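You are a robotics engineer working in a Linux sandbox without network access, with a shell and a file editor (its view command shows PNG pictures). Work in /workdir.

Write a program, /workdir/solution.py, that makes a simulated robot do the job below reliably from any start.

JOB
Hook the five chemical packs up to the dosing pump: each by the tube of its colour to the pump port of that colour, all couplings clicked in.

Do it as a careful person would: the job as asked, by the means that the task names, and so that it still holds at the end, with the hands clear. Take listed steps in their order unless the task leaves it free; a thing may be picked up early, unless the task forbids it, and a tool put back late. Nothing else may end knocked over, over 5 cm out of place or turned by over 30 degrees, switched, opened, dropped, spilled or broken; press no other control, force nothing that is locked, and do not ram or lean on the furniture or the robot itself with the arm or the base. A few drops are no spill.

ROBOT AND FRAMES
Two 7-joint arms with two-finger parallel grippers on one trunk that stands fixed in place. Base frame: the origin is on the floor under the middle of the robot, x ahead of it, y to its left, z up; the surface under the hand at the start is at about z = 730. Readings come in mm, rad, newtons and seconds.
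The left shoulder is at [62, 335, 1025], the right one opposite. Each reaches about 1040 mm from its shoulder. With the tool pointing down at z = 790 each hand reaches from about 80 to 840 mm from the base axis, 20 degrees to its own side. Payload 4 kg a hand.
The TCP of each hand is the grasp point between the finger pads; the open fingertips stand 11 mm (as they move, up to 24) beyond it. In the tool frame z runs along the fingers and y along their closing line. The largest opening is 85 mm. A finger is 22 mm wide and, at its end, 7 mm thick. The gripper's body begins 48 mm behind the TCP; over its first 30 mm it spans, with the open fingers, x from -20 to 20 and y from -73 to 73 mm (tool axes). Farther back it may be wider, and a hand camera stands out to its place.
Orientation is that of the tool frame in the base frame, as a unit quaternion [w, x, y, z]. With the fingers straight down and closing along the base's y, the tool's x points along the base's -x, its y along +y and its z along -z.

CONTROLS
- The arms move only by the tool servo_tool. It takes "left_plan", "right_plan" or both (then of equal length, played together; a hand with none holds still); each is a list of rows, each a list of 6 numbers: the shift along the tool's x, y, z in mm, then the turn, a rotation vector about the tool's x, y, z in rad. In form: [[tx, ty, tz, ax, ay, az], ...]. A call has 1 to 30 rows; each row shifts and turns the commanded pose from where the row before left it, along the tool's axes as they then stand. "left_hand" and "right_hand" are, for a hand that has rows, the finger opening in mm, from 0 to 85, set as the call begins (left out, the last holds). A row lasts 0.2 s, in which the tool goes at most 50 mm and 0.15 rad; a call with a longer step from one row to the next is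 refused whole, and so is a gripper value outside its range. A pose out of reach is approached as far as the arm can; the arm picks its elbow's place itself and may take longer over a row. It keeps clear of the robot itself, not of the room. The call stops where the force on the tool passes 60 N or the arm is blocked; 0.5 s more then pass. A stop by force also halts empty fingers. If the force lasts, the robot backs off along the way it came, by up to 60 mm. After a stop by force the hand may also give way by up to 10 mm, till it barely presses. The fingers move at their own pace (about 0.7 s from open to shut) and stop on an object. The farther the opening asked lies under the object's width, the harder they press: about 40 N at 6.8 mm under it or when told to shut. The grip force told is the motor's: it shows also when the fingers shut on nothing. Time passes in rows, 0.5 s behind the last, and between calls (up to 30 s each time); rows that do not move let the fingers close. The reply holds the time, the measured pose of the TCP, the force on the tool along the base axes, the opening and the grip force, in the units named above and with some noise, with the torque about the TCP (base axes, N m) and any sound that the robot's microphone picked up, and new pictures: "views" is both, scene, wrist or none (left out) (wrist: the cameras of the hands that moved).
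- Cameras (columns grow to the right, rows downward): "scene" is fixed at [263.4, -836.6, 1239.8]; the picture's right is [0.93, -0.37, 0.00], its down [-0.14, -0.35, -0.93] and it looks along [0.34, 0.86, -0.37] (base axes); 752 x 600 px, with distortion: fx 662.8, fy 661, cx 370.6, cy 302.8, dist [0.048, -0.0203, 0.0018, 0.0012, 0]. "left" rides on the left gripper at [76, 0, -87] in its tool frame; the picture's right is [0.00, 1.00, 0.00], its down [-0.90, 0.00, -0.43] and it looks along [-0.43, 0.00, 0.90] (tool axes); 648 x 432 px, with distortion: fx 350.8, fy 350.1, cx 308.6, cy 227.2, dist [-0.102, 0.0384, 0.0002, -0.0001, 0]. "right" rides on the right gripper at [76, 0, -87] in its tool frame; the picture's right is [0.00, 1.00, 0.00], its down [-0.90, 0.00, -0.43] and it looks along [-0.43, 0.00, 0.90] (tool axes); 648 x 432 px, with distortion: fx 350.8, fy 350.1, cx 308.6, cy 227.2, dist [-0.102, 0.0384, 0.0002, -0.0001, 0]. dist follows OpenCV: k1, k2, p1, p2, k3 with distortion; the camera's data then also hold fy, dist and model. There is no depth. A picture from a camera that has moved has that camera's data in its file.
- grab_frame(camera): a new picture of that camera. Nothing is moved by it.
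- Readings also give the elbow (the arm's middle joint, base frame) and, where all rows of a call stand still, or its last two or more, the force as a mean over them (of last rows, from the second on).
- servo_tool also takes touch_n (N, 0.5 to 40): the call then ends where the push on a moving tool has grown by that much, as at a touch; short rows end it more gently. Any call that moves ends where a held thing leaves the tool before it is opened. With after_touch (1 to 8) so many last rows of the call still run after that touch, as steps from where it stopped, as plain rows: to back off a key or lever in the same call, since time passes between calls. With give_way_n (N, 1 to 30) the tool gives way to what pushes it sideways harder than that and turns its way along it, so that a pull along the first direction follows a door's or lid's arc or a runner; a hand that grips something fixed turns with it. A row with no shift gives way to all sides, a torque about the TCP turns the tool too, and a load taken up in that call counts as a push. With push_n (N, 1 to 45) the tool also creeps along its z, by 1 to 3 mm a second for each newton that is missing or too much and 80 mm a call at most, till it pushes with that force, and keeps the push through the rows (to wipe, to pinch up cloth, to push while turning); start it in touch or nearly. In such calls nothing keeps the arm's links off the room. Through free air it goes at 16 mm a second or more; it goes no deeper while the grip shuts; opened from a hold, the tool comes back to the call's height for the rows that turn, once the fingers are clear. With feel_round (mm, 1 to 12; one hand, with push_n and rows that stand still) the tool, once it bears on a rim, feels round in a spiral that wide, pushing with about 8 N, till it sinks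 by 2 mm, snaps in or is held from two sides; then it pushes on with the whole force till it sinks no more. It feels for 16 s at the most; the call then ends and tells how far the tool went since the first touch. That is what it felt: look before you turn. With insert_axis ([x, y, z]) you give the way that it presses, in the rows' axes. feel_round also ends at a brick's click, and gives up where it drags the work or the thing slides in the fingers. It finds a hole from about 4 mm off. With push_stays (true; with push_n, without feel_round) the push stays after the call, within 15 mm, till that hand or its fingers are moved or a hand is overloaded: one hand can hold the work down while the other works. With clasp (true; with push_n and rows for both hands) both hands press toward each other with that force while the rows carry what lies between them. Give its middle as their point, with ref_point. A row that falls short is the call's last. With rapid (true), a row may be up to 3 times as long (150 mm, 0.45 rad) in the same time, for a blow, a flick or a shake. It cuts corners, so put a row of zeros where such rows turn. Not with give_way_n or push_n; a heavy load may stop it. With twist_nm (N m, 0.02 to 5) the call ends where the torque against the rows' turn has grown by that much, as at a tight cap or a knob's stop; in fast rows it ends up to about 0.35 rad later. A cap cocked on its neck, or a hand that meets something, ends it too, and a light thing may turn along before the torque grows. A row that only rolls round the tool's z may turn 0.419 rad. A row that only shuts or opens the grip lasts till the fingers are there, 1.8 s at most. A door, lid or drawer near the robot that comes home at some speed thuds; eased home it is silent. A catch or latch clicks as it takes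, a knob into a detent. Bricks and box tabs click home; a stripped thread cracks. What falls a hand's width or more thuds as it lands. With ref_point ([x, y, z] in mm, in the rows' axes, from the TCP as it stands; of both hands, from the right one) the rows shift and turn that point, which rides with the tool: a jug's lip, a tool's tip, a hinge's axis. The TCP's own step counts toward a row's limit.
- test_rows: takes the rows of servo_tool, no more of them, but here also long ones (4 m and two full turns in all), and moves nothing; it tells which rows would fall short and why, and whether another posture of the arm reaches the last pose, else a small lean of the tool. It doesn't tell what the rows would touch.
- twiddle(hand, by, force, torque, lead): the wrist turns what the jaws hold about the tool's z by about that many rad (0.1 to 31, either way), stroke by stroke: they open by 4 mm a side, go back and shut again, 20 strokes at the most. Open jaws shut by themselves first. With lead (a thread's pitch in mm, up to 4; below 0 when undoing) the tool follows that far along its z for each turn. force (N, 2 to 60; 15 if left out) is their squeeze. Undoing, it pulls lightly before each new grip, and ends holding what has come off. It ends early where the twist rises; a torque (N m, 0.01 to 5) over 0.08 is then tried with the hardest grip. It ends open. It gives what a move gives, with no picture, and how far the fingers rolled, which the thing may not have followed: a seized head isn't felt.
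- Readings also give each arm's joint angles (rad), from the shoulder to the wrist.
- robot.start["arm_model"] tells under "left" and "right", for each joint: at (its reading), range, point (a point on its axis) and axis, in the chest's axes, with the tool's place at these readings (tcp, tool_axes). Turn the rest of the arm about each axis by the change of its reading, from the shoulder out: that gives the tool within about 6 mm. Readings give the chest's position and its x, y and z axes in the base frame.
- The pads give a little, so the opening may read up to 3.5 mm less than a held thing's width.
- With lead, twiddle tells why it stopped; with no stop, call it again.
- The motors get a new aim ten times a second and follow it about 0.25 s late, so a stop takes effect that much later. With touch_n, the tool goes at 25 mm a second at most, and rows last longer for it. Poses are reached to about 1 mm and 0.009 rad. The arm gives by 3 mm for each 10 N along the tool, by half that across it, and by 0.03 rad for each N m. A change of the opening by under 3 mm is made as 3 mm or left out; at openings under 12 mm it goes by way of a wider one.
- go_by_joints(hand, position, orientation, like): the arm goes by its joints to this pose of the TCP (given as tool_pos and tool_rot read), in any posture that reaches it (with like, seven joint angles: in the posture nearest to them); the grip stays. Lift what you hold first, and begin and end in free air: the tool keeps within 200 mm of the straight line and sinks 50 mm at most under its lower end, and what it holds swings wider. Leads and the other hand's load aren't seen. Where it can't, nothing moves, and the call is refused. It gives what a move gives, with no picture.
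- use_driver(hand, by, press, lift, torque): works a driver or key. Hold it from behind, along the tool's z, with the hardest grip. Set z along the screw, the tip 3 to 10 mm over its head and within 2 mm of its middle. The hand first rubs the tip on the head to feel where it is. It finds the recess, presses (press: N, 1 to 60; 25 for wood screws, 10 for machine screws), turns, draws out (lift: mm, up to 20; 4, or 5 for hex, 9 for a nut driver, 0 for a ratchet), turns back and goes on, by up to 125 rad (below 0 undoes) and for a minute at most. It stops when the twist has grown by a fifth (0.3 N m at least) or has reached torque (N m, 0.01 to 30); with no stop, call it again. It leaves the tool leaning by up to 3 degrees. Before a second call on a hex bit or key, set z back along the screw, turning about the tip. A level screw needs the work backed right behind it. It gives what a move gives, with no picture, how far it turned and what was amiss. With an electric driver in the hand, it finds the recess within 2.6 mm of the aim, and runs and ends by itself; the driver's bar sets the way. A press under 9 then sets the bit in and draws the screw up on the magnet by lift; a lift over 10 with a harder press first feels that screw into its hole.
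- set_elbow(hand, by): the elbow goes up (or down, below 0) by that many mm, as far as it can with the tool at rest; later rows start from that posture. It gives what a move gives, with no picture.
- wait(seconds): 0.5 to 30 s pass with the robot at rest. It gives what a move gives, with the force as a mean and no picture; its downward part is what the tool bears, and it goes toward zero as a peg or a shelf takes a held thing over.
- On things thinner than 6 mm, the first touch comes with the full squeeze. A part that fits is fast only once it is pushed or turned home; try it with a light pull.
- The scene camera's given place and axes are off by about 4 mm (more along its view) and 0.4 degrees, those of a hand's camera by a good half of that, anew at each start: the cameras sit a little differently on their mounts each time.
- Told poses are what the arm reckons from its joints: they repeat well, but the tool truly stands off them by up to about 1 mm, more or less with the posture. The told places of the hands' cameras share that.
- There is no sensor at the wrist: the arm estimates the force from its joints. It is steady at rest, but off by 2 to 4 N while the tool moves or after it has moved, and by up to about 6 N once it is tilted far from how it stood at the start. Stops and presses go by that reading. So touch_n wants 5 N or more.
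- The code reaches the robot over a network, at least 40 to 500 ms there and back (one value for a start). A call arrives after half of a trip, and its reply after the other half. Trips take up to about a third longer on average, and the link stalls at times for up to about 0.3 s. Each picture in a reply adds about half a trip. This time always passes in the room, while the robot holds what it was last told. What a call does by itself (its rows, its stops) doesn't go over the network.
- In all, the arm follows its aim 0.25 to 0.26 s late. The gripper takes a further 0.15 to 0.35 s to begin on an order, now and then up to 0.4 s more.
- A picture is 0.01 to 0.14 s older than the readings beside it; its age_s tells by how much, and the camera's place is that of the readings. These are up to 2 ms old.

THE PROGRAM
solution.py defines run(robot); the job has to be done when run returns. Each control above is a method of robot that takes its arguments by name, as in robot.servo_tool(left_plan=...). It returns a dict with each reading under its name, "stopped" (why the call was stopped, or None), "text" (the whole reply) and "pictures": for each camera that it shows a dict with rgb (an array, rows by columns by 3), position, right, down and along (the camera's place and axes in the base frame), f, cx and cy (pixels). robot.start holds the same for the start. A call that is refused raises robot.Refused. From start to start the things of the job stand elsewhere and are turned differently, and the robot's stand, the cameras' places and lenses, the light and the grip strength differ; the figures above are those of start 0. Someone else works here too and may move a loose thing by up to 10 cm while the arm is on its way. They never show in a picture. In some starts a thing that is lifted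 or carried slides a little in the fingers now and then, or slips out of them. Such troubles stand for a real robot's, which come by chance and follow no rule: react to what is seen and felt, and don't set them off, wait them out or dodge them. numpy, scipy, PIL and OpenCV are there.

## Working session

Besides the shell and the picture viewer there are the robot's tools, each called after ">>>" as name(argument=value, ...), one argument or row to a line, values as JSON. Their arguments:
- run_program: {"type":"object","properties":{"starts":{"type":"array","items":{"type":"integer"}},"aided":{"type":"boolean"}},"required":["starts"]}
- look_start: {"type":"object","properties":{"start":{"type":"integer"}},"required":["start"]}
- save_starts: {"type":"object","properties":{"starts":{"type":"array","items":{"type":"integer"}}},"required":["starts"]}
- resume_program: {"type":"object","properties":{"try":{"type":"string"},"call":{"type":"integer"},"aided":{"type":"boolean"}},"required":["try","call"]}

Start 0 reads:
time_s: 0.0
left_tool_pos: [333.2, 173.8, 1184.4]
left_tool_rot: [-0.001, -0.002, 1.0, 0.0]
left_contact_force: [0.0, 0.0, 0.0]
left_moment: [0.0, 0.0, 0.0]
left_gripper_width: 85.3
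left_gripper_force: 0.0
left_joint angles: [0.447, 0.012, -0.07, 1.403, 0.0, 1.726, 2.623]
left_elbow: [67.0, 332.9, 1446.0]
right_tool_pos: [435.8, -146.5, 1079.8]
right_tool_rot: [0.0, -0.001, 1.0, -0.001]
right_contact_force: [0.0, 0.0, 0.0]
right_moment: [0.0, 0.0, 0.0]
right_gripper_width: 85.3
right_gripper_force: 0.1
right_joint angles: [-0.065, 0.339, -0.74, 1.431, 0.229, 1.459, 2.471]
right_elbow: [195.0, -346.0, 1423.0]
chest position: [0.1, -0.0, 1024.8]
chest axes: [[1.0, 0.0004, 0.0], [-0.0004, 1.0, 0.0], [0.0, 0.0, 1.0]]
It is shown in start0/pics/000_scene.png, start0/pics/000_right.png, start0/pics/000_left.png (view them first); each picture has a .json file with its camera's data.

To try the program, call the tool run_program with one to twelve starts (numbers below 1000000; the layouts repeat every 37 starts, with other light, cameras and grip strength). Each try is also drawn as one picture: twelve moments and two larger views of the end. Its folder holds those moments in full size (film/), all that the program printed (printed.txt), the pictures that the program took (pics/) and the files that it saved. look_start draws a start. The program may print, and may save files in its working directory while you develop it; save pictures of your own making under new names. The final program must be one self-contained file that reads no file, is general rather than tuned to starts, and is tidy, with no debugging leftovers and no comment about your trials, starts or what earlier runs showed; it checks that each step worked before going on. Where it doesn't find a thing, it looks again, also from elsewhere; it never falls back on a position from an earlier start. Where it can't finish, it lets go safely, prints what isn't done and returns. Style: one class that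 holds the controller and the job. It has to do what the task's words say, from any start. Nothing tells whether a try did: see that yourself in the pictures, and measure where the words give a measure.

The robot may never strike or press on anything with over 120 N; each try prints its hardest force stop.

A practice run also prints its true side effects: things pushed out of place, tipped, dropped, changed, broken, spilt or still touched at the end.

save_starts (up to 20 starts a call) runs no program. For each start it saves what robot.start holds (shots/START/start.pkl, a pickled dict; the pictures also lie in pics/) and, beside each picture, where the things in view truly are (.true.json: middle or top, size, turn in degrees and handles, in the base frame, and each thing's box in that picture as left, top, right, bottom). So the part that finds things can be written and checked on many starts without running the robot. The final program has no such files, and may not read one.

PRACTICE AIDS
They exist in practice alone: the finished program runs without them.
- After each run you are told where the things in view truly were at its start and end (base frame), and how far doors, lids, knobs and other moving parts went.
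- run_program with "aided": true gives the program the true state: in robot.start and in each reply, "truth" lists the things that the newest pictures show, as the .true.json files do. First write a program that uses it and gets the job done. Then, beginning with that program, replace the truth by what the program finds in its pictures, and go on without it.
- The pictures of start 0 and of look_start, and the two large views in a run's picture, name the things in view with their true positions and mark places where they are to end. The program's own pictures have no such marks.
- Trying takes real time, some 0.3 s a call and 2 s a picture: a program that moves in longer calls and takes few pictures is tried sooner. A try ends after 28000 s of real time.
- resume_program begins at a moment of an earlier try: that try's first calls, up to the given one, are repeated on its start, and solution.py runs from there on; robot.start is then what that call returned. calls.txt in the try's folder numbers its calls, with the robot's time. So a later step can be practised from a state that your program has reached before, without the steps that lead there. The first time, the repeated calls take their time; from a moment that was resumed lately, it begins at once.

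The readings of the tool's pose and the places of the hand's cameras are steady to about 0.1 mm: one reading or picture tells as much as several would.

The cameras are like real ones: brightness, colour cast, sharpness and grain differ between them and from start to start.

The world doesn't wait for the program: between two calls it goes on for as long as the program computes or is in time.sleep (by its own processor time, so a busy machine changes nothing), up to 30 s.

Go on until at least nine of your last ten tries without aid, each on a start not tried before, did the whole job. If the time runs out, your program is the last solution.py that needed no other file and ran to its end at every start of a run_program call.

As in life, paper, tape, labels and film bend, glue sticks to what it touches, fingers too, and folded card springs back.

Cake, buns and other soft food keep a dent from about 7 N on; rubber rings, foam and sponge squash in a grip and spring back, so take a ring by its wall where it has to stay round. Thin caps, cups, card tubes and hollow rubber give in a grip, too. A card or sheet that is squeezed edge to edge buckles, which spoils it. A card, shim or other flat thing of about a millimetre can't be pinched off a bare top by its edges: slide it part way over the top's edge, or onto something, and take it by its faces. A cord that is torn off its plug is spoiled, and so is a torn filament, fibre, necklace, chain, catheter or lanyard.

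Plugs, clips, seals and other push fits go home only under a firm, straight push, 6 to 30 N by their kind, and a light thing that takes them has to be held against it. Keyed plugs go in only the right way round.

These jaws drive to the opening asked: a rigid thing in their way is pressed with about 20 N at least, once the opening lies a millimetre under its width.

```bash
cd /workdir; ls -laR . | head -50; cat start0/pics/*.json; nproc; free -g; python3 -c "import cv2, scipy, numpy; print(cv2.__version__, scipy.__version__, numpy.__version__)"
```

```text
.:
total 16
drwxr-xr-x  4 agent agent 4096 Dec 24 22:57 .
drwxr-xr-x 22 root  root  4096 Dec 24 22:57 ..
drwxr-xr-x  2 agent agent 4096 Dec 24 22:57 pics
drwxr-xr-x  3 agent agent 4096 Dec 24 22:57 start0

./pics:
total 8
drwxr-xr-x 2 agent agent 4096 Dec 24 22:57 .
drwxr-xr-x 4 agent agent 4096 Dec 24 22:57 ..

./start0:
total 12
drwxr-xr-x 3 agent agent 4096 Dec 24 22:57 .
drwxr-xr-x 4 agent agent 4096 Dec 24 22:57 ..
drwxr-xr-x 2 agent agent 4096 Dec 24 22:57 pics

./start0/pics:
total 1572
drwxr-xr-x 2 agent agent   4096 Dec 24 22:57 .
drwxr-xr-x 3 agent agent   4096 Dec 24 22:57 ..
-rw-r--r-- 1 agent agent    272 Jan  1  1970 000_left.json
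-rw-r--r-- 1 agent agent 388500 Jan  1  1970 000_left.png
-rw-r--r-- 1 agent agent    274 Jan  1  1970 000_right.json
-rw-r--r-- 1 agent agent 431432 Jan  1  1970 000_right.png
-rw-r--r-- 1 agent agent    272 Jan  1  1970 000_scene.json
-rw-r--r-- 1 agent agent 762876 Jan  1  1970 000_scene.png
{"position": [257.2, 175.1, 1270.8], "right": [-0.0015, 1.0, -0.0002], "down": [0.9032, 0.0014, 0.4292], "along": [0.4292, 0.0005, -0.9032], "f": 350.8, "cx": 308.6, "cy": 227.2, "fy": 350.1, "dist": [-0.102, 0.0384, 0.0002, -0.0001, 0], "model": "radial", "age_s": 0.095}{"position": [360.0, -147.1, 1167.1], "right": [-0.0005, 1.0, -0.0018], "down": [0.9024, 0.0012, 0.4308], "along": [0.4308, -0.0013, -0.9024], "f": 350.8, "cx": 308.6, "cy": 227.2, "fy": 350.1, "dist": [-0.102, 0.0384, 0.0002, -0.0001, 0], "model": "radial", "age_s": 0.091}{"position": [263.4, -836.6, 1239.8], "right": [0.9302, -0.367, 0.0], "down": [-0.1367, -0.3466, -0.928], "along": [0.3406, 0.8632, -0.3726], "f": 662.8, "cx": 370.6, "cy": 302.8, "fy": 661.0, "dist": [0.048, -0.0203, 0.0018, 0.0012, 0], "model": "radial", "age_s": 0.087}2
               total        used        free      shared  buff/cache   available
Mem:               3           0           3           0           0           3
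Swap:              0           0           0
4.12.0 1.16.1 2.3.5
```

View /workdir/start0/pics/000_scene.png

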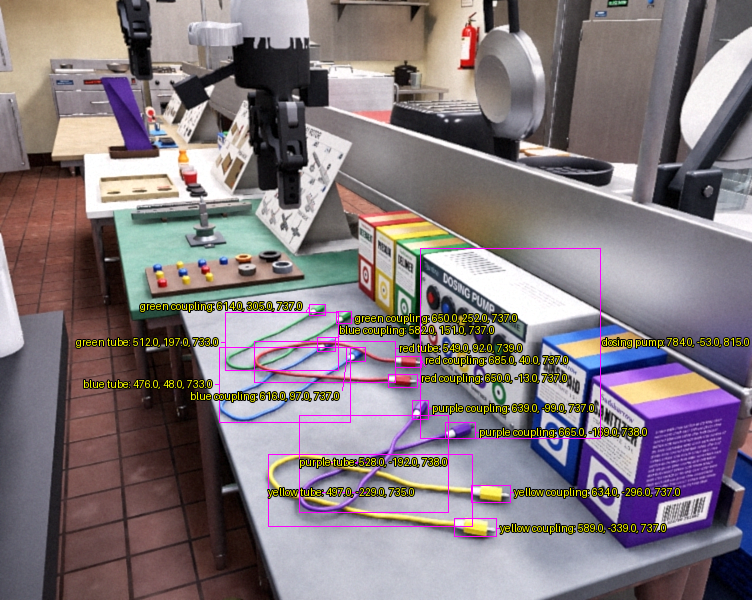

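View /workdir/start0/pics/000_right.png

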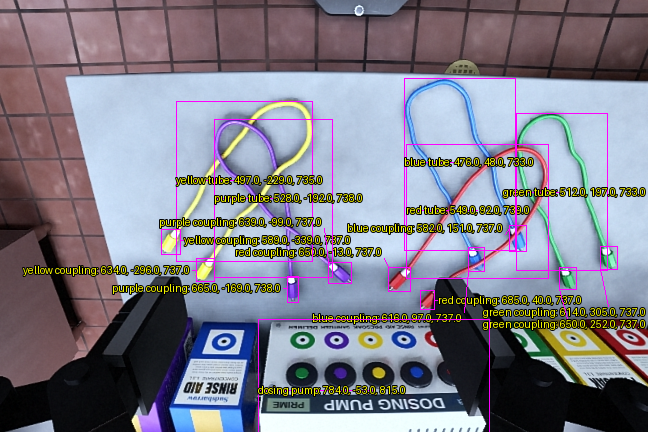

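View /workdir/start0/pics/000_left.png

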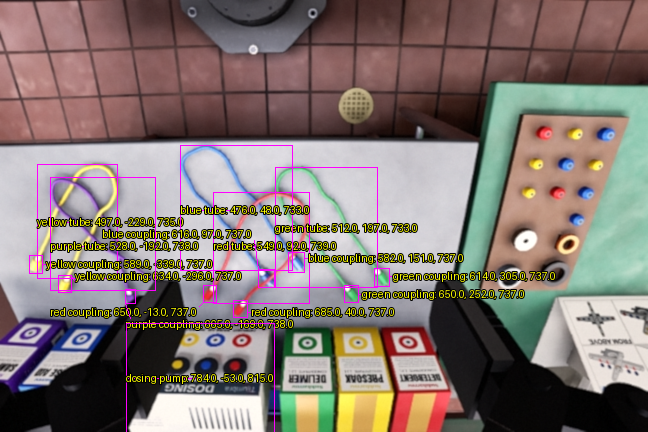

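>>> save_starts(
  starts=[0,1,2,3,4,5,6,7,8,9,10,11,12,13,14,15,16,17,18,19],
)

```text
shots/0: start.pkl, pics/000_scene.true.json, pics/000_right.true.json, pics/000_left.true.json
shots/1: start.pkl, pics/000_scene.true.json, pics/000_right.true.json, pics/000_left.true.json
shots/2: start.pkl, pics/000_scene.true.json, pics/000_right.true.json, pics/000_left.true.json
shots/3: start.pkl, pics/000_scene.true.json, pics/000_right.true.json, pics/000_left.true.json
shots/4: start.pkl, pics/000_scene.true.json, pics/000_right.true.json, pics/000_left.true.json
shots/5: start.pkl, pics/000_scene.true.json, pics/000_right.true.json, pics/000_left.true.json
shots/6: start.pkl, pics/000_scene.true.json, pics/000_right.true.json, pics/000_left.true.json
shots/7: start.pkl, pics/000_scene.true.json, pics/000_right.true.json, pics/000_left.true.json
shots/8: start.pkl, pics/000_scene.true.json, pics/000_right.true.json, pics/000_left.true.json
shots/9: start.pkl, pics/000_scene.true.json, pics/000_right.true.json, pics/000_left.true.json
shots/10: start.pkl, pics/000_scene.true.json, pics/000_right.true.json, pics/000_left.true.json
shots/11: start.pkl, pics/000_scene.true.json, pics/000_right.true.json, pics/000_left.true.json
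shots/12: start.pkl, pics/000_scene.true.json, pics/000_right.true.json, pics/000_left.true.json
shots/13: start.pkl, pics/000_scene.true.json, pics/000_right.true.json, pics/000_left.true.json
shots/14: start.pkl, pics/000_scene.true.json, pics/000_right.true.json, pics/000_left.true.json
shots/15: start.pkl, pics/000_scene.true.json, pics/000_right.true.json, pics/000_left.true.json
shots/16: start.pkl, pics/000_scene.true.json, pics/000_right.true.json, pics/000_left.true.json
shots/17: start.pkl, pics/000_scene.true.json, pics/000_right.true.json, pics/000_left.true.json
shots/18: start.pkl, pics/000_scene.true.json, pics/000_right.true.json, pics/000_left.true.json
shots/19: start.pkl, pics/000_scene.true.json, pics/000_right.true.json, pics/000_left.true.json
```

>>> save_starts(
  starts=[20,21,22,23,24,25,26,27,28,29,30,31,32,33,34,35,36],
)

```text
shots/20: start.pkl, pics/000_scene.true.json, pics/000_right.true.json, pics/000_left.true.json
shots/21: start.pkl, pics/000_scene.true.json, pics/000_right.true.json, pics/000_left.true.json
shots/22: start.pkl, pics/000_scene.true.json, pics/000_right.true.json, pics/000_left.true.json
shots/23: start.pkl, pics/000_scene.true.json, pics/000_right.true.json, pics/000_left.true.json
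shots/24: start.pkl, pics/000_scene.true.json, pics/000_right.true.json, pics/000_left.true.json
shots/25: start.pkl, pics/000_scene.true.json, pics/000_right.true.json, pics/000_left.true.json
shots/26: start.pkl, pics/000_scene.true.json, pics/000_right.true.json, pics/000_left.true.json
shots/27: start.pkl, pics/000_scene.true.json, pics/000_right.true.json, pics/000_left.true.json
shots/28: start.pkl, pics/000_scene.true.json, pics/000_right.true.json, pics/000_left.true.json
shots/29: start.pkl, pics/000_scene.true.json, pics/000_right.true.json, pics/000_left.true.json
shots/30: start.pkl, pics/000_scene.true.json, pics/000_right.true.json, pics/000_left.true.json
shots/31: start.pkl, pics/000_scene.true.json, pics/000_right.true.json, pics/000_left.true.json
shots/32: start.pkl, pics/000_scene.true.json, pics/000_right.true.json, pics/000_left.true.json
shots/33: start.pkl, pics/000_scene.true.json, pics/000_right.true.json, pics/000_left.true.json
shots/34: start.pkl, pics/000_scene.true.json, pics/000_right.true.json, pics/000_left.true.json
shots/35: start.pkl, pics/000_scene.true.json, pics/000_right.true.json, pics/000_left.true.json
shots/36: start.pkl, pics/000_scene.true.json, pics/000_right.true.json, pics/000_left.true.json
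```

```bash
cd /workdir; ls -R shots/0; cat shots/0/pics/000_scene.true.json; python3 -c "
import pickle
d=pickle.load(open('shots/0/start.pkl','rb'))
for k,v in d.items():
    if k=='pictures':
        for c,p in v.items(): print(c,{a:(b if a!='rgb' else b.shape) for a,b in p.items()})
    else: print(k,repr(v))
"
```

```text
shots/0:
pics
start.pkl

shots/0/pics:
000_left.json
000_left.png
000_left.true.json
000_right.json
000_right.png
000_right.true.json
000_scene.json
000_scene.png
000_scene.true.json
{"time_s": 0.0, "things": [{"name": "red tube", "centre": [549.0, 92.0, 739.0], "corners": [[454.0, 115.0, 739.0], [634.0, -3.0, 737.0], [669.0, 51.0, 738.0], [491.0, 168.0, 735.0]], "top_z": 751.0, "box": [254, 341, 395, 382]}, {"name": "red coupling", "centre": [685.0, 40.0, 737.0], "size": [15.0, 15.0, 44.0], "yaw": 57.0, "tilt": 90, "foot_top_z": [730.0, 745.0], "box": [395, 356, 421, 367]}, {"name": "red coupling", "centre": [650.0, -13.0, 737.0], "size": [15.0, 15.0, 44.0], "yaw": 57.0, "tilt": 90, "foot_top_z": [730.0, 745.0], "box": [388, 374, 417, 387]}, {"name": "yellow tube", "centre": [497.0, -229.0, 735.0], "corners": [[405.0, -174.0, 734.0], [573.0, -327.0, 737.0], [618.0, -284.0, 737.0], [430.0, -145.0, 737.0]], "top_z": 739.0, "box": [268, 454, 472, 526]}, {"name": "yellow coupling", "centre": [634.0, -296.0, 737.0], "size": [15.0, 15.0, 44.0], "yaw": 56.0, "tilt": 90, "foot_top_z": [730.0, 745.0], "box": [471, 485, 510, 502]}, {"name": "yellow coupling", "centre": [589.0, -339.0, 737.0], "size": [15.0, 15.0, 44.0], "yaw": 54.0, "tilt": 90, "foot_top_z": [730.0, 745.0], "box": [454, 518, 496, 536]}, {"name": "green tube", "centre": [512.0, 197.0, 733.0], "corners": [[413.0, 159.0, 733.0], [436.0, 123.0, 733.0], [634.0, 241.0, 737.0], [598.0, 294.0, 737.0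]], "top_z": 737.0, "box": [225, 312, 338, 370]}, {"name": "green coupling", "centre": [614.0, 305.0, 737.0], "size": [15.0, 15.0, 44.0], "yaw": 124.0, "tilt": 90, "foot_top_z": [730.0, 745.0], "box": [309, 304, 325, 315]}, {"name": "green coupling", "centre": [650.0, 252.0, 737.0], "size": [15.0, 15.0, 44.0], "yaw": 124.0, "tilt": 90, "foot_top_z": [730.0, 745.0], "box": [336, 311, 351, 323]}, {"name": "blue tube", "centre": [476.0, 48.0, 733.0], "corners": [[379.0, 21.0, 733.0], [403.0, -28.0, 733.0], [599.0, 87.0, 737.0], [566.0, 141.0, 737.0]], "top_z": 737.0, "box": [219, 347, 350, 422]}, {"name": "blue coupling", "centre": [582.0, 151.0, 737.0], "size": [15.0, 15.0, 44.0], "yaw": 122.0, "tilt": 90, "foot_top_z": [730.0, 745.0], "box": [317, 337, 335, 351]}, {"name": "blue coupling", "centre": [616.0, 97.0, 737.0], "size": [15.0, 15.0, 44.0], "yaw": 122.0, "tilt": 90, "foot_top_z": [730.0, 745.0], "box": [346, 347, 365, 361]}, {"name": "purple tube", "centre": [528.0, -192.0, 738.0], "corners": [[426.0, -229.0, 739.0], [444.0, -256.0, 741.0], [646.0, -170.0, 737.0], [625.0, -113.0, 737.0]], "top_z": 742.0, "box": [299, 415, 448, 512]}, {"name": "purple coupling", "centre": [639.0, -99.0, 737.0], "size": [15.0, 15.0, 44.0], "yaw": -45.0, "tilt": 90, "foot_top_z": [730.0, 745.0], "box": [412, 400, 428, 419]}, {"name": "purple coupling", "centre": [665.0, -169.0, 738.0], "size": [15.0, 15.0, 44.0], "yaw": -87.0, "tilt": 95, "foot_top_z": [729.0, 748.0], "box": [445, 422, 475, 438]}, {"name": "dosing pump", "centre": [784.0, -53.0, 815.0], "size": [300.0, 119.0, 170.0], "yaw": -90.0, "tilt": 0, "foot_top_z": [730.0, 900.0], "box": [420, 248, 600, 438]}]}stopped None
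text 'time_s: 0.0\nleft_tool_pos: [333.2, 173.8, 1184.4]\nleft_tool_rot: [-0.001, -0.002, 1.0, 0.0]\nleft_contact_force: [0.0, 0.0, 0.0]\nleft_moment: [0.0, 0.0, 0.0]\nleft_gripper_width: 85.3\nleft_gripper_force: 0.0\nleft_joint angles: [0.447, 0.012, -0.07, 1.403, 0.0, 1.726, 2.623]\nleft_elbow: [67.0, 332.9, 1446.0]\nright_tool_pos: [435.8, -146.5, 1079.8]\nright_tool_rot: [0.0, -0.001, 1.0, -0.001]\nright_contact_force: [0.0, 0.0, 0.0]\nright_moment: [0.0, 0.0, 0.0]\nright_gripper_width: 85.3\nright_gripper_force: 0.1\nright_joint angles: [-0.065, 0.339, -0.74, 1.431, 0.229, 1.459, 2.471]\nright_elbow: [195.0, -346.0, 1423.0]\nchest position: [0.1, -0.0, 1024.8]\nchest axes: [[1.0, 0.0004, 0.0], [-0.0004, 1.0, 0.0], [0.0, 0.0, 1.0]]'
time_s 0.0
left_tool_pos [333.2, 173.8, 1184.4]
left_tool_rot [-0.001, -0.002, 1.0, 0.0]
left_contact_force [0.0, 0.0, 0.0]
left_moment [0.0, 0.0, 0.0]
left_gripper_width 85.3
left_gripper_force 0.0
left_joint angles [0.447, 0.012, -0.07, 1.403, 0.0, 1.726, 2.623]
left_elbow [67.0, 332.9, 1446.0]
right_tool_pos [435.8, -146.5, 1079.8]
right_tool_rot [0.0, -0.001, 1.0, -0.001]
right_contact_force [0.0, 0.0, 0.0]
right_moment [0.0, 0.0, 0.0]
right_gripper_width 85.3
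right_gripper_force 0.1
right_joint angles [-0.065, 0.339, -0.74, 1.431, 0.229, 1.459, 2.471]
right_elbow [195.0, -346.0, 1423.0]
chest position [0.1, -0.0, 1024.8]
chest axes [[1.0, 0.0004, 0.0], [-0.0004, 1.0, 0.0], [0.0, 0.0, 1.0]]
scene {'position': array([ 263.4, -836.6, 1239.8]), 'right': array([ 0.9302, -0.367 ,  0.    ]), 'down': array([-0.1367, -0.3466, -0.928 ]), 'along': array([ 0.3406,  0.8632, -0.3726]), 'f': 662.8, 'cx': 370.6, 'cy': 302.8, 'fy': 661.0, 'dist': array([ 0.048 , -0.0203,  0.0018,  0.0012,  0.    ]), 'model': 'radial', 'age_s': 0.087, 'rgb': (600, 752, 3)}
right {'position': array([ 360. , -147.1, 1167.1]), 'right': array([-5.0e-04,  1.0e+00, -1.8e-03]), 'down': array([0.9024, 0.0012, 0.4308]), 'along': array([ 0.4308, -0.0013, -0.9024]), 'f': 350.8, 'cx': 308.6, 'cy': 227.2, 'fy': 350.1, 'dist': array([-1.02e-01,  3.84e-02,  2.00e-04, -1.00e-04,  0.00e+00]), 'model': 'radial', 'age_s': 0.091, 'rgb': (432, 648, 3)}
left {'position': array([ 257.2,  175.1, 1270.8]), 'right': array([-1.5e-03,  1.0e+00, -2.0e-04]), 'down': array([0.9032, 0.0014, 0.4292]), 'along': array([ 4.292e-01,  5.000e-04, -9.032e-01]), 'f': 350.8, 'cx': 308.6, 'cy': 227.2, 'fy': 350.1, 'dist': array([-1.02e-01,  3.84e-02,  2.00e-04, -1.00e-04,  0.00e+00]), 'model': 'radial', 'age_s': 0.095, 'rgb': (432, 648, 3)}
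arm_model {'left': {'at': [0.44628, 0.01309, -0.06964, 1.40359, 0.00035, 1.72648, 2.62323], 'range': [[-3.05433, 3.05433], [-2.19911, 2.19911], [-3.05433, 3.05433], [0.03491, 2.53073], [-3.05433, 3.05433], [-2.04204, 2.04204], [-3.05433, 3.05433]], 'point': [[60.0, 330.0, -128.4], [62.3, 334.8, 0.0], [67.6, 339.4, 210.4], [66.9, 332.7, 420.7], [242.9, 225.6, 452.7], [333.9, 173.8, 469.0], [333.5, 173.7, 301.5]], 'axis': [[0.0, 0.0, -1.0], [0.4316, 0.902, 0.0], [0.0118, -0.0056, 0.9999], [0.4933, 0.8699, -0.0009], [0.8596, -0.4873, 0.1535], [0.4933, 0.8699, -0.0005], [-0.0016, 0.0003, -1.0]], 'slides': [False, False, False, False, False, False, False], 'tcp': [333.3, 173.7, 159.5], 'tool_axes': [[-1.0, -0.0024, 0.0016], [-0.0024, 1.0, 0.0003], [-0.0016, 0.0003, -1.0]]}, 'right': {'at': [-0.0651, 0.33912, -0.73985, 1.43134, 0.22829, 1.4591, 2.47104], 'range': [[-3.05433, 3.05433], [-2.19911, 2.19911], [-3.05433, 3.05433], [0.03491, 2.53073], [-3.05433, 3.05433], [-2.04204, 2.04204], [-3.05433, 3.05433]], 'point': [[60.0, -330.0, -128.4], [59.7, -335.4, 0.0], [129.1, -346.3, 198.4], [195.2, -345.9, 398.2], [353.5, -212.0, 376.3], [435.8, -146.4, 364.4], [435.7, -146.4, 197.0]], 'axis': [[0.0, 0.0, 1.0], [0.065, 0.9979, 0.0], [-0.3319, 0.0216, -0.9431], [-0.5864, 0.7784, 0.2242], [-0.7779, -0.6184, 0.1121], [-0.6223, 0.7827, -0.0007], [0.0001, 0.001, 1.0]], 'slides': [False, False, False, False, False, False, False], 'tcp': [435.7, -146.5, 54.9], 'tool_axes': [[-1.0, -0.0012, 0.0001], [-0.0012, 1.0, -0.001], [-0.0001, -0.001, -1.0]]}}
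```

```bash
cd /workdir; mkdir -p v; python3 -c "
import cv2, numpy as np
im=cv2.imread('shots/0/pics/000_scene.png')
cv2.imwrite('v/a.png',cv2.resize(im[190:570,200:752],None,fx=2.6,fy=2.6,interpolation=cv2.INTER_CUBIC))
im=cv2.imread('shots/0/pics/000_right.png')
cv2.imwrite('v/b.png',cv2.resize(im[::-1,::-1],None,fx=2.3,fy=2.3,interpolation=cv2.INTER_CUBIC))
"
```

```text
(no output)
```

View /workdir/v/a.png

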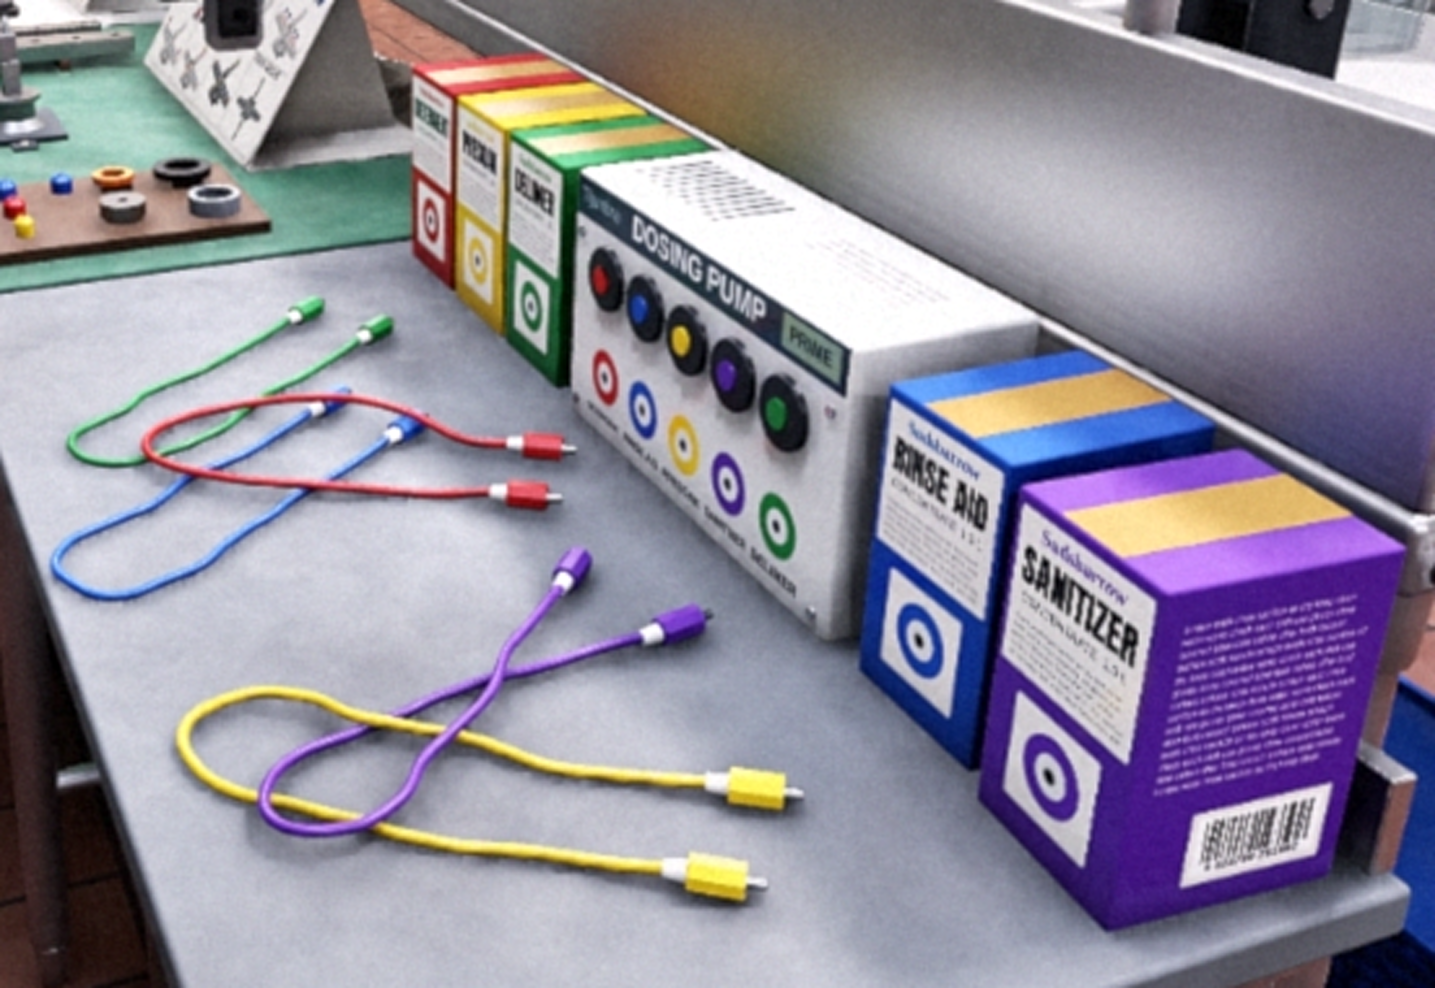

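View /workdir/v/b.png

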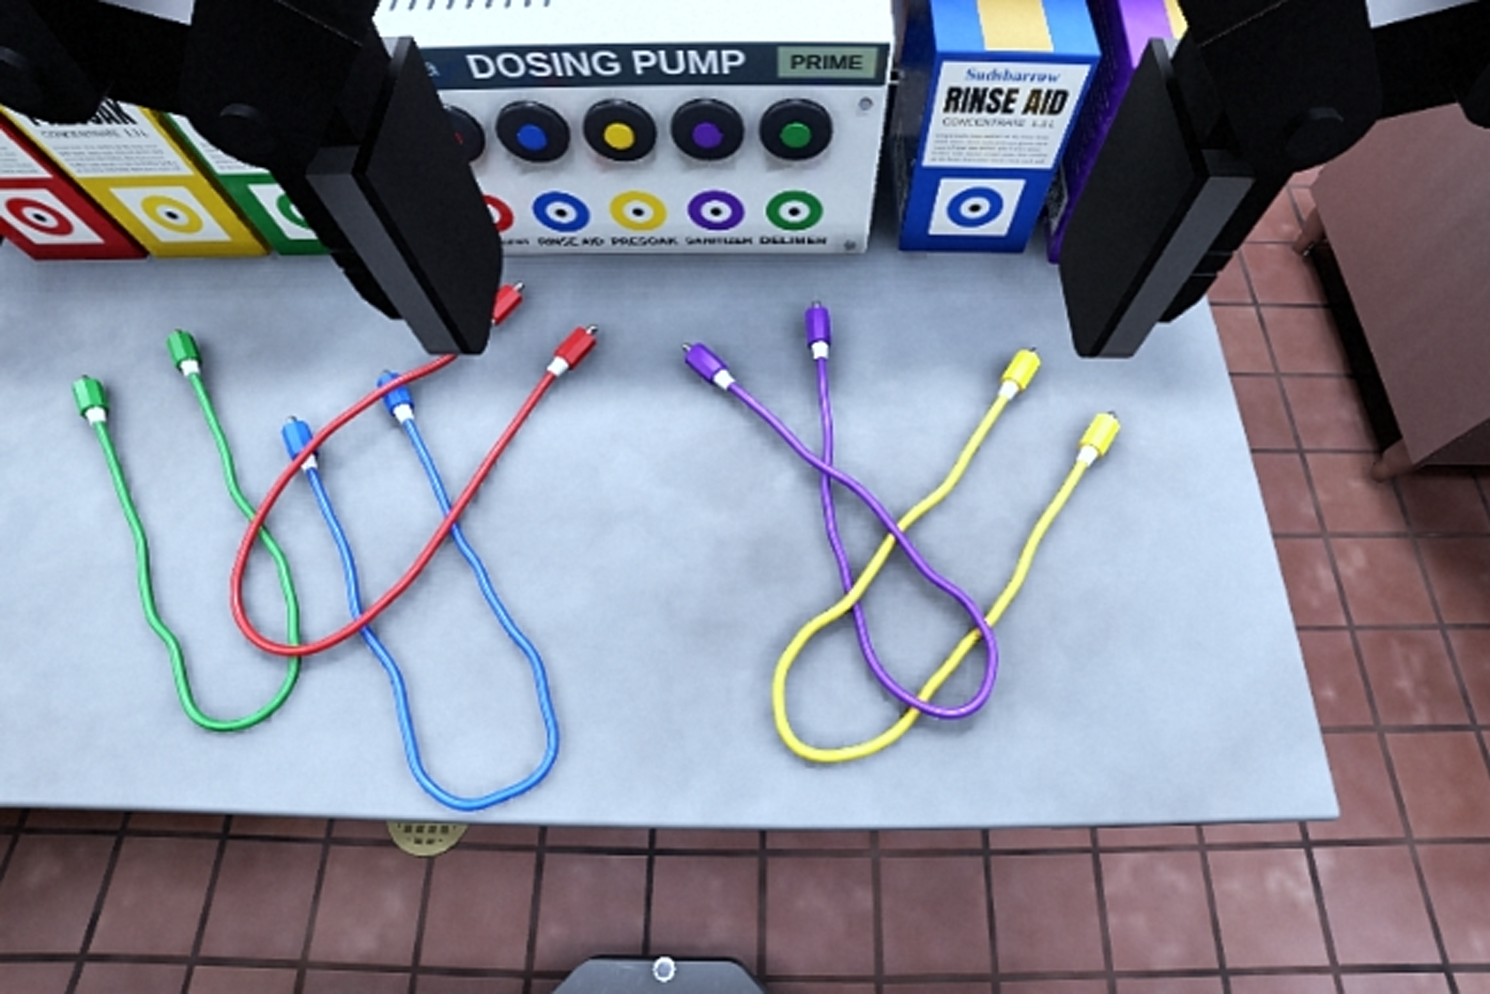

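```bash
cd /workdir; python3 -c "
import cv2, numpy as np
for k in range(3):
    ims=[cv2.imread(f'shots/{s}/pics/000_right.png')[::-1,::-1] for s in range(1+k*12,13+k*12)]
    ims=[cv2.resize(i,(540,360),interpolation=cv2.INTER_AREA) for i in ims]
    cv2.imwrite(f'v/m{k}.png',np.vstack([np.hstack(ims[i*3:i*3+3]) for i in range(4)]))
"
python3 - <<'E'
import json,pickle,collections
for s in range(37):
    T={}
    for c in ['scene','right','left']:
        for t in json.load(open(f'/workdir/shots/{s}/pics/000_{c}.true.json'))['things']:
            T[(t['name'],tuple(t['centre']))]=t
    d=pickle.load(open(f'/workdir/shots/{s}/start.pkl','rb'))
    p=[t for t in T.values() if 'coupling' not in t['name'] and 'tube' not in t['name']]
    print(s,[(t['name'],t['centre'],t['size'],t['yaw'],t['foot_top_z']) for t in p], d['right_tool_pos'],d['left_tool_pos'], d['pictures']['scene']['position'],d['chest position'], sum('coupling' in t['name'] for t in T.values()))
E
```

```text
0 [('dosing pump', [784.0, -53.0, 815.0], [300.0, 119.0, 170.0], -90.0, [730.0, 900.0])] [435.8, -146.5, 1079.8] [333.2, 173.8, 1184.4] [ 263.4 -836.6 1239.8] [0.1, -0.0, 1024.8] 10
1 [('delimer pack', [738.0, 167.0, 810.0], [88.0, 112.0, 160.0], -92.0, [730.0, 890.0])] [422.9, -179.7, 1155.2] [425.7, 173.1, 1114.9] [  19.8 1085.6 1407.2] [-0.1, 0.0, 1024.7] 10
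2 [('rinse aid pack', [692.0, -370.0, 810.0], [88.0, 112.0, 160.0], -90.0, [730.0, 890.0])] [436.3, -324.2, 1097.3] [369.8, 70.1, 1153.4] [  -8.  -865.9 1219.3] [0.1, -0.0, 1024.8] 10
3 [('delimer pack', [742.0, 170.0, 810.0], [88.0, 112.0, 160.0], -90.0, [730.0, 890.0])] [423.2, -180.6, 1158.5] [418.6, 191.5, 1109.2] [ 237.   836.  1253.3] [-0.0, -0.0, 1024.8] 10
4 [('delimer pack', [792.0, 70.0, 810.0], [88.0, 112.0, 160.0], -90.0, [730.0, 890.0])] [393.2, -238.7, 1184.3] [454.6, 68.3, 1091.6] [  41.6 -825.7 1243.2] [0.2, 0.0, 1024.9] 10
5 [] [407.2, -213.2, 1129.5] [414.8, 196.9, 1151.5] [  23.6  777.3 1117.9] [0.2, 0.0, 1024.8] 10
6 [] [347.6, -144.3, 1186.0] [401.0, 225.3, 1149.8] [  12.6 1172.8 1307.8] [0.1, -0.2, 1024.8] 10
7 [('delimer pack', [742.0, 170.0, 810.0], [88.0, 112.0, 160.0], -90.0, [730.0, 890.0])] [413.0, -201.1, 1093.2] [408.4, 210.1, 1086.4] [  87.5  813.7 1096.9] [-0.1, -0.1, 1024.9] 10
8 [('dosing pump', [674.0, 42.0, 815.0], [300.0, 119.0, 170.0], -90.0, [730.0, 900.0])] [455.0, -66.4, 1122.8] [390.3, 243.8, 1138.5] [-102.9 1146.8 1439.3] [0.1, -0.0, 1024.7] 10
9 [('rinse aid pack', [742.0, -270.0, 810.0], [88.0, 112.0, 160.0], -90.0, [730.0, 890.0])] [417.8, -192.0, 1085.7] [360.4, 107.8, 1165.3] [ -70.3 1105.5 1254.7] [-0.0, 0.0, 1024.8] 10
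10 [('rinse aid pack', [792.0, -320.0, 810.0], [88.0, 112.0, 160.0], -90.0, [730.0, 890.0])] [461.3, -286.5, 1096.8] [358.0, 115.3, 1171.1] [  91.3  674.4 1320.7] [-0.1, 0.0, 1024.8] 10
11 [('delimer pack', [681.0, 167.0, 810.0], [88.0, 112.0, 160.0], -91.0, [730.0, 890.0])] [426.6, -172.4, 1140.0] [431.2, 160.7, 1143.4] [ -26.2 -783.2 1116.9] [-0.0, 0.0, 1024.8] 10
12 [] [434.3, -151.2, 1124.3] [358.9, 112.4, 1160.0] [  60.6  698.3 1312.5] [-0.0, 0.1, 1024.8] 10
13 [('delimer pack', [692.0, 120.0, 810.0], [88.0, 112.0, 160.0], -90.0, [730.0, 890.0])] [406.1, -214.3, 1171.8] [440.7, 131.1, 1121.5] [  70.2  773.4 1163.2] [0.1, 0.0, 1024.9] 10
14 [('delimer pack', [742.0, 120.0, 810.0], [88.0, 112.0, 160.0], -90.0, [730.0, 890.0])] [414.1, -199.7, 1164.7] [436.7, 143.9, 1099.7] [  92.1  724.8 1245.2] [0.0, 0.2, 1024.9] 10
15 [('delimer pack', [692.0, 70.0, 810.0], [88.0, 112.0, 160.0], -90.0, [730.0, 890.0])] [352.2, -296.0, 1177.9] [446.1, 113.5, 1106.5] [ -198.3 -1102.8  1402.3] [0.1, -0.0, 1024.8] 10
16 [('delimer pack', [725.0, 162.0, 810.0], [88.0, 112.0, 160.0], -93.0, [730.0, 890.0])] [417.4, -193.9, 1151.5] [427.1, 171.3, 1099.2] [   8.1 1087.1 1391.2] [-0.0, 0.1, 1024.8] 10
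17 [('rinse aid pack', [730.0, -215.0, 810.0], [88.0, 112.0, 160.0], -90.0, [730.0, 890.0])] [444.7, -116.0, 1119.2] [399.7, 227.6, 1117.5] [-158.8 1086.7 1290.9] [0.0, 0.2, 1024.8] 10
18 [('dosing pump', [673.0, -92.0, 815.0], [300.0, 119.0, 170.0], -88.0, [730.0, 900.0])] [417.2, -192.4, 1096.4] [443.4, 120.4, 1134.1] [  53.9 -810.2 1324.3] [-0.1, 0.1, 1024.9] 10
19 [] [394.5, -236.2, 1183.3] [456.0, 58.1, 1163.1] [  39.8 -856.4 1106.1] [0.1, 0.1, 1024.7] 10
20 [('presoak pack', [692.0, 315.0, 810.0], [88.0, 112.0, 160.0], -90.0, [730.0, 890.0])] [425.0, -174.5, 1106.4] [455.9, 295.1, 1096.5] [ -51.1 -725.1 1106.8] [-0.1, 0.2, 1024.7] 10
21 [('delimer pack', [678.0, 165.0, 810.0], [88.0, 112.0, 160.0], -94.0, [730.0, 890.0])] [408.1, -212.2, 1106.1] [441.0, 131.0, 1124.0] [ -108.7 -1124.3  1243.9] [-0.1, -0.1, 1024.9] 10
22 [('delimer pack', [682.0, 110.0, 810.0], [88.0, 112.0, 160.0], -94.0, [730.0, 890.0])] [382.4, -256.1, 1129.4] [444.2, 120.6, 1099.4] [ 226.1  791.4 1240.3] [0.2, -0.1, 1024.9] 10
23 [('delimer pack', [733.0, 118.0, 810.0], [88.0, 112.0, 160.0], -91.0, [730.0, 890.0])] [402.2, -223.9, 1095.7] [442.3, 124.3, 1097.0] [ 132.5 -885.1 1102.8] [-0.1, -0.1, 1024.8] 10
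24 [] [381.0, -258.1, 1130.7] [456.4, 56.3, 1175.2] [ -195.6 -1144.7  1197.7] [-0.2, -0.1, 1025.0] 10
25 [('dosing pump', [688.0, 50.0, 815.0], [300.0, 119.0, 170.0], -90.0, [730.0, 900.0])] [373.4, -46.2, 1086.0] [396.7, 232.6, 1159.5] [ 129.5 -688.6 1331.6] [-0.1, 0.1, 1024.8] 10
26 [] [362.9, -99.6, 1162.4] [387.3, 247.7, 1162.8] [  49.6  858.3 1121.3] [-0.0, 0.0, 1025.0] 10
27 [('delimer pack', [742.0, 170.0, 810.0], [88.0, 112.0, 160.0], -90.0, [730.0, 890.0])] [356.1, -122.5, 1167.8] [436.2, 145.4, 1136.0] [ 139.2 -812.7 1212.6] [0.0, -0.0, 1024.7] 10
28 [] [405.3, -216.8, 1170.0] [337.8, 165.1, 1171.8] [ -19.  1123.7 1244.7] [-0.0, -0.3, 1024.7] 10
29 [] [421.0, -184.2, 1139.0] [342.8, 155.1, 1166.2] [-105.7 1014.7 1445.4] [-0.1, -0.0, 1024.8] 10
30 [('delimer pack', [692.0, 270.0, 810.0], [88.0, 112.0, 160.0], -90.0, [730.0, 890.0])] [366.1, -86.6, 1136.1] [452.4, 300.6, 1086.9] [ 195.8  942.2 1219.9] [0.0, 0.1, 1024.7] 10
31 [('delimer pack', [679.0, 161.0, 810.0], [88.0, 112.0, 160.0], -92.0, [730.0, 890.0])] [411.8, -203.9, 1164.3] [438.2, 138.4, 1131.2] [ 278.6  887.1 1124. ] [0.0, -0.2, 1024.7] 10
32 [] [357.4, -117.0, 1165.1] [390.2, 243.2, 1175.9] [   9.8  809.5 1262.9] [-0.0, -0.1, 1024.6] 10
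33 [('dosing pump', [725.0, -148.0, 815.0], [300.0, 119.0, 170.0], -88.0, [730.0, 900.0])] [470.7, -271.3, 1087.6] [366.5, 83.1, 1146.9] [ 156.8 -935.8 1158.2] [0.0, 0.0, 1024.8] 10
34 [('delimer pack', [692.0, 220.0, 810.0], [88.0, 112.0, 160.0], -90.0, [730.0, 890.0])] [350.8, -134.7, 1163.2] [419.4, 189.3, 1088.5] [ 288.4  868.6 1321. ] [-0.0, 0.0, 1024.8] 10
35 [('delimer pack', [692.0, 220.0, 810.0], [88.0, 112.0, 160.0], -90.0, [730.0, 890.0])] [350.4, -138.0, 1173.7] [409.8, 208.5, 1131.1] [ 107.4 -737.8 1300.7] [0.1, 0.0, 1024.8] 10
36 [('delimer pack', [692.0, 170.0, 810.0], [88.0, 112.0, 160.0], -90.0, [730.0, 890.0])] [414.5, -199.7, 1154.0] [418.3, 190.6, 1085.7] [ 126.4  796.1 1288. ] [0.1, 0.2, 1024.9] 10
```

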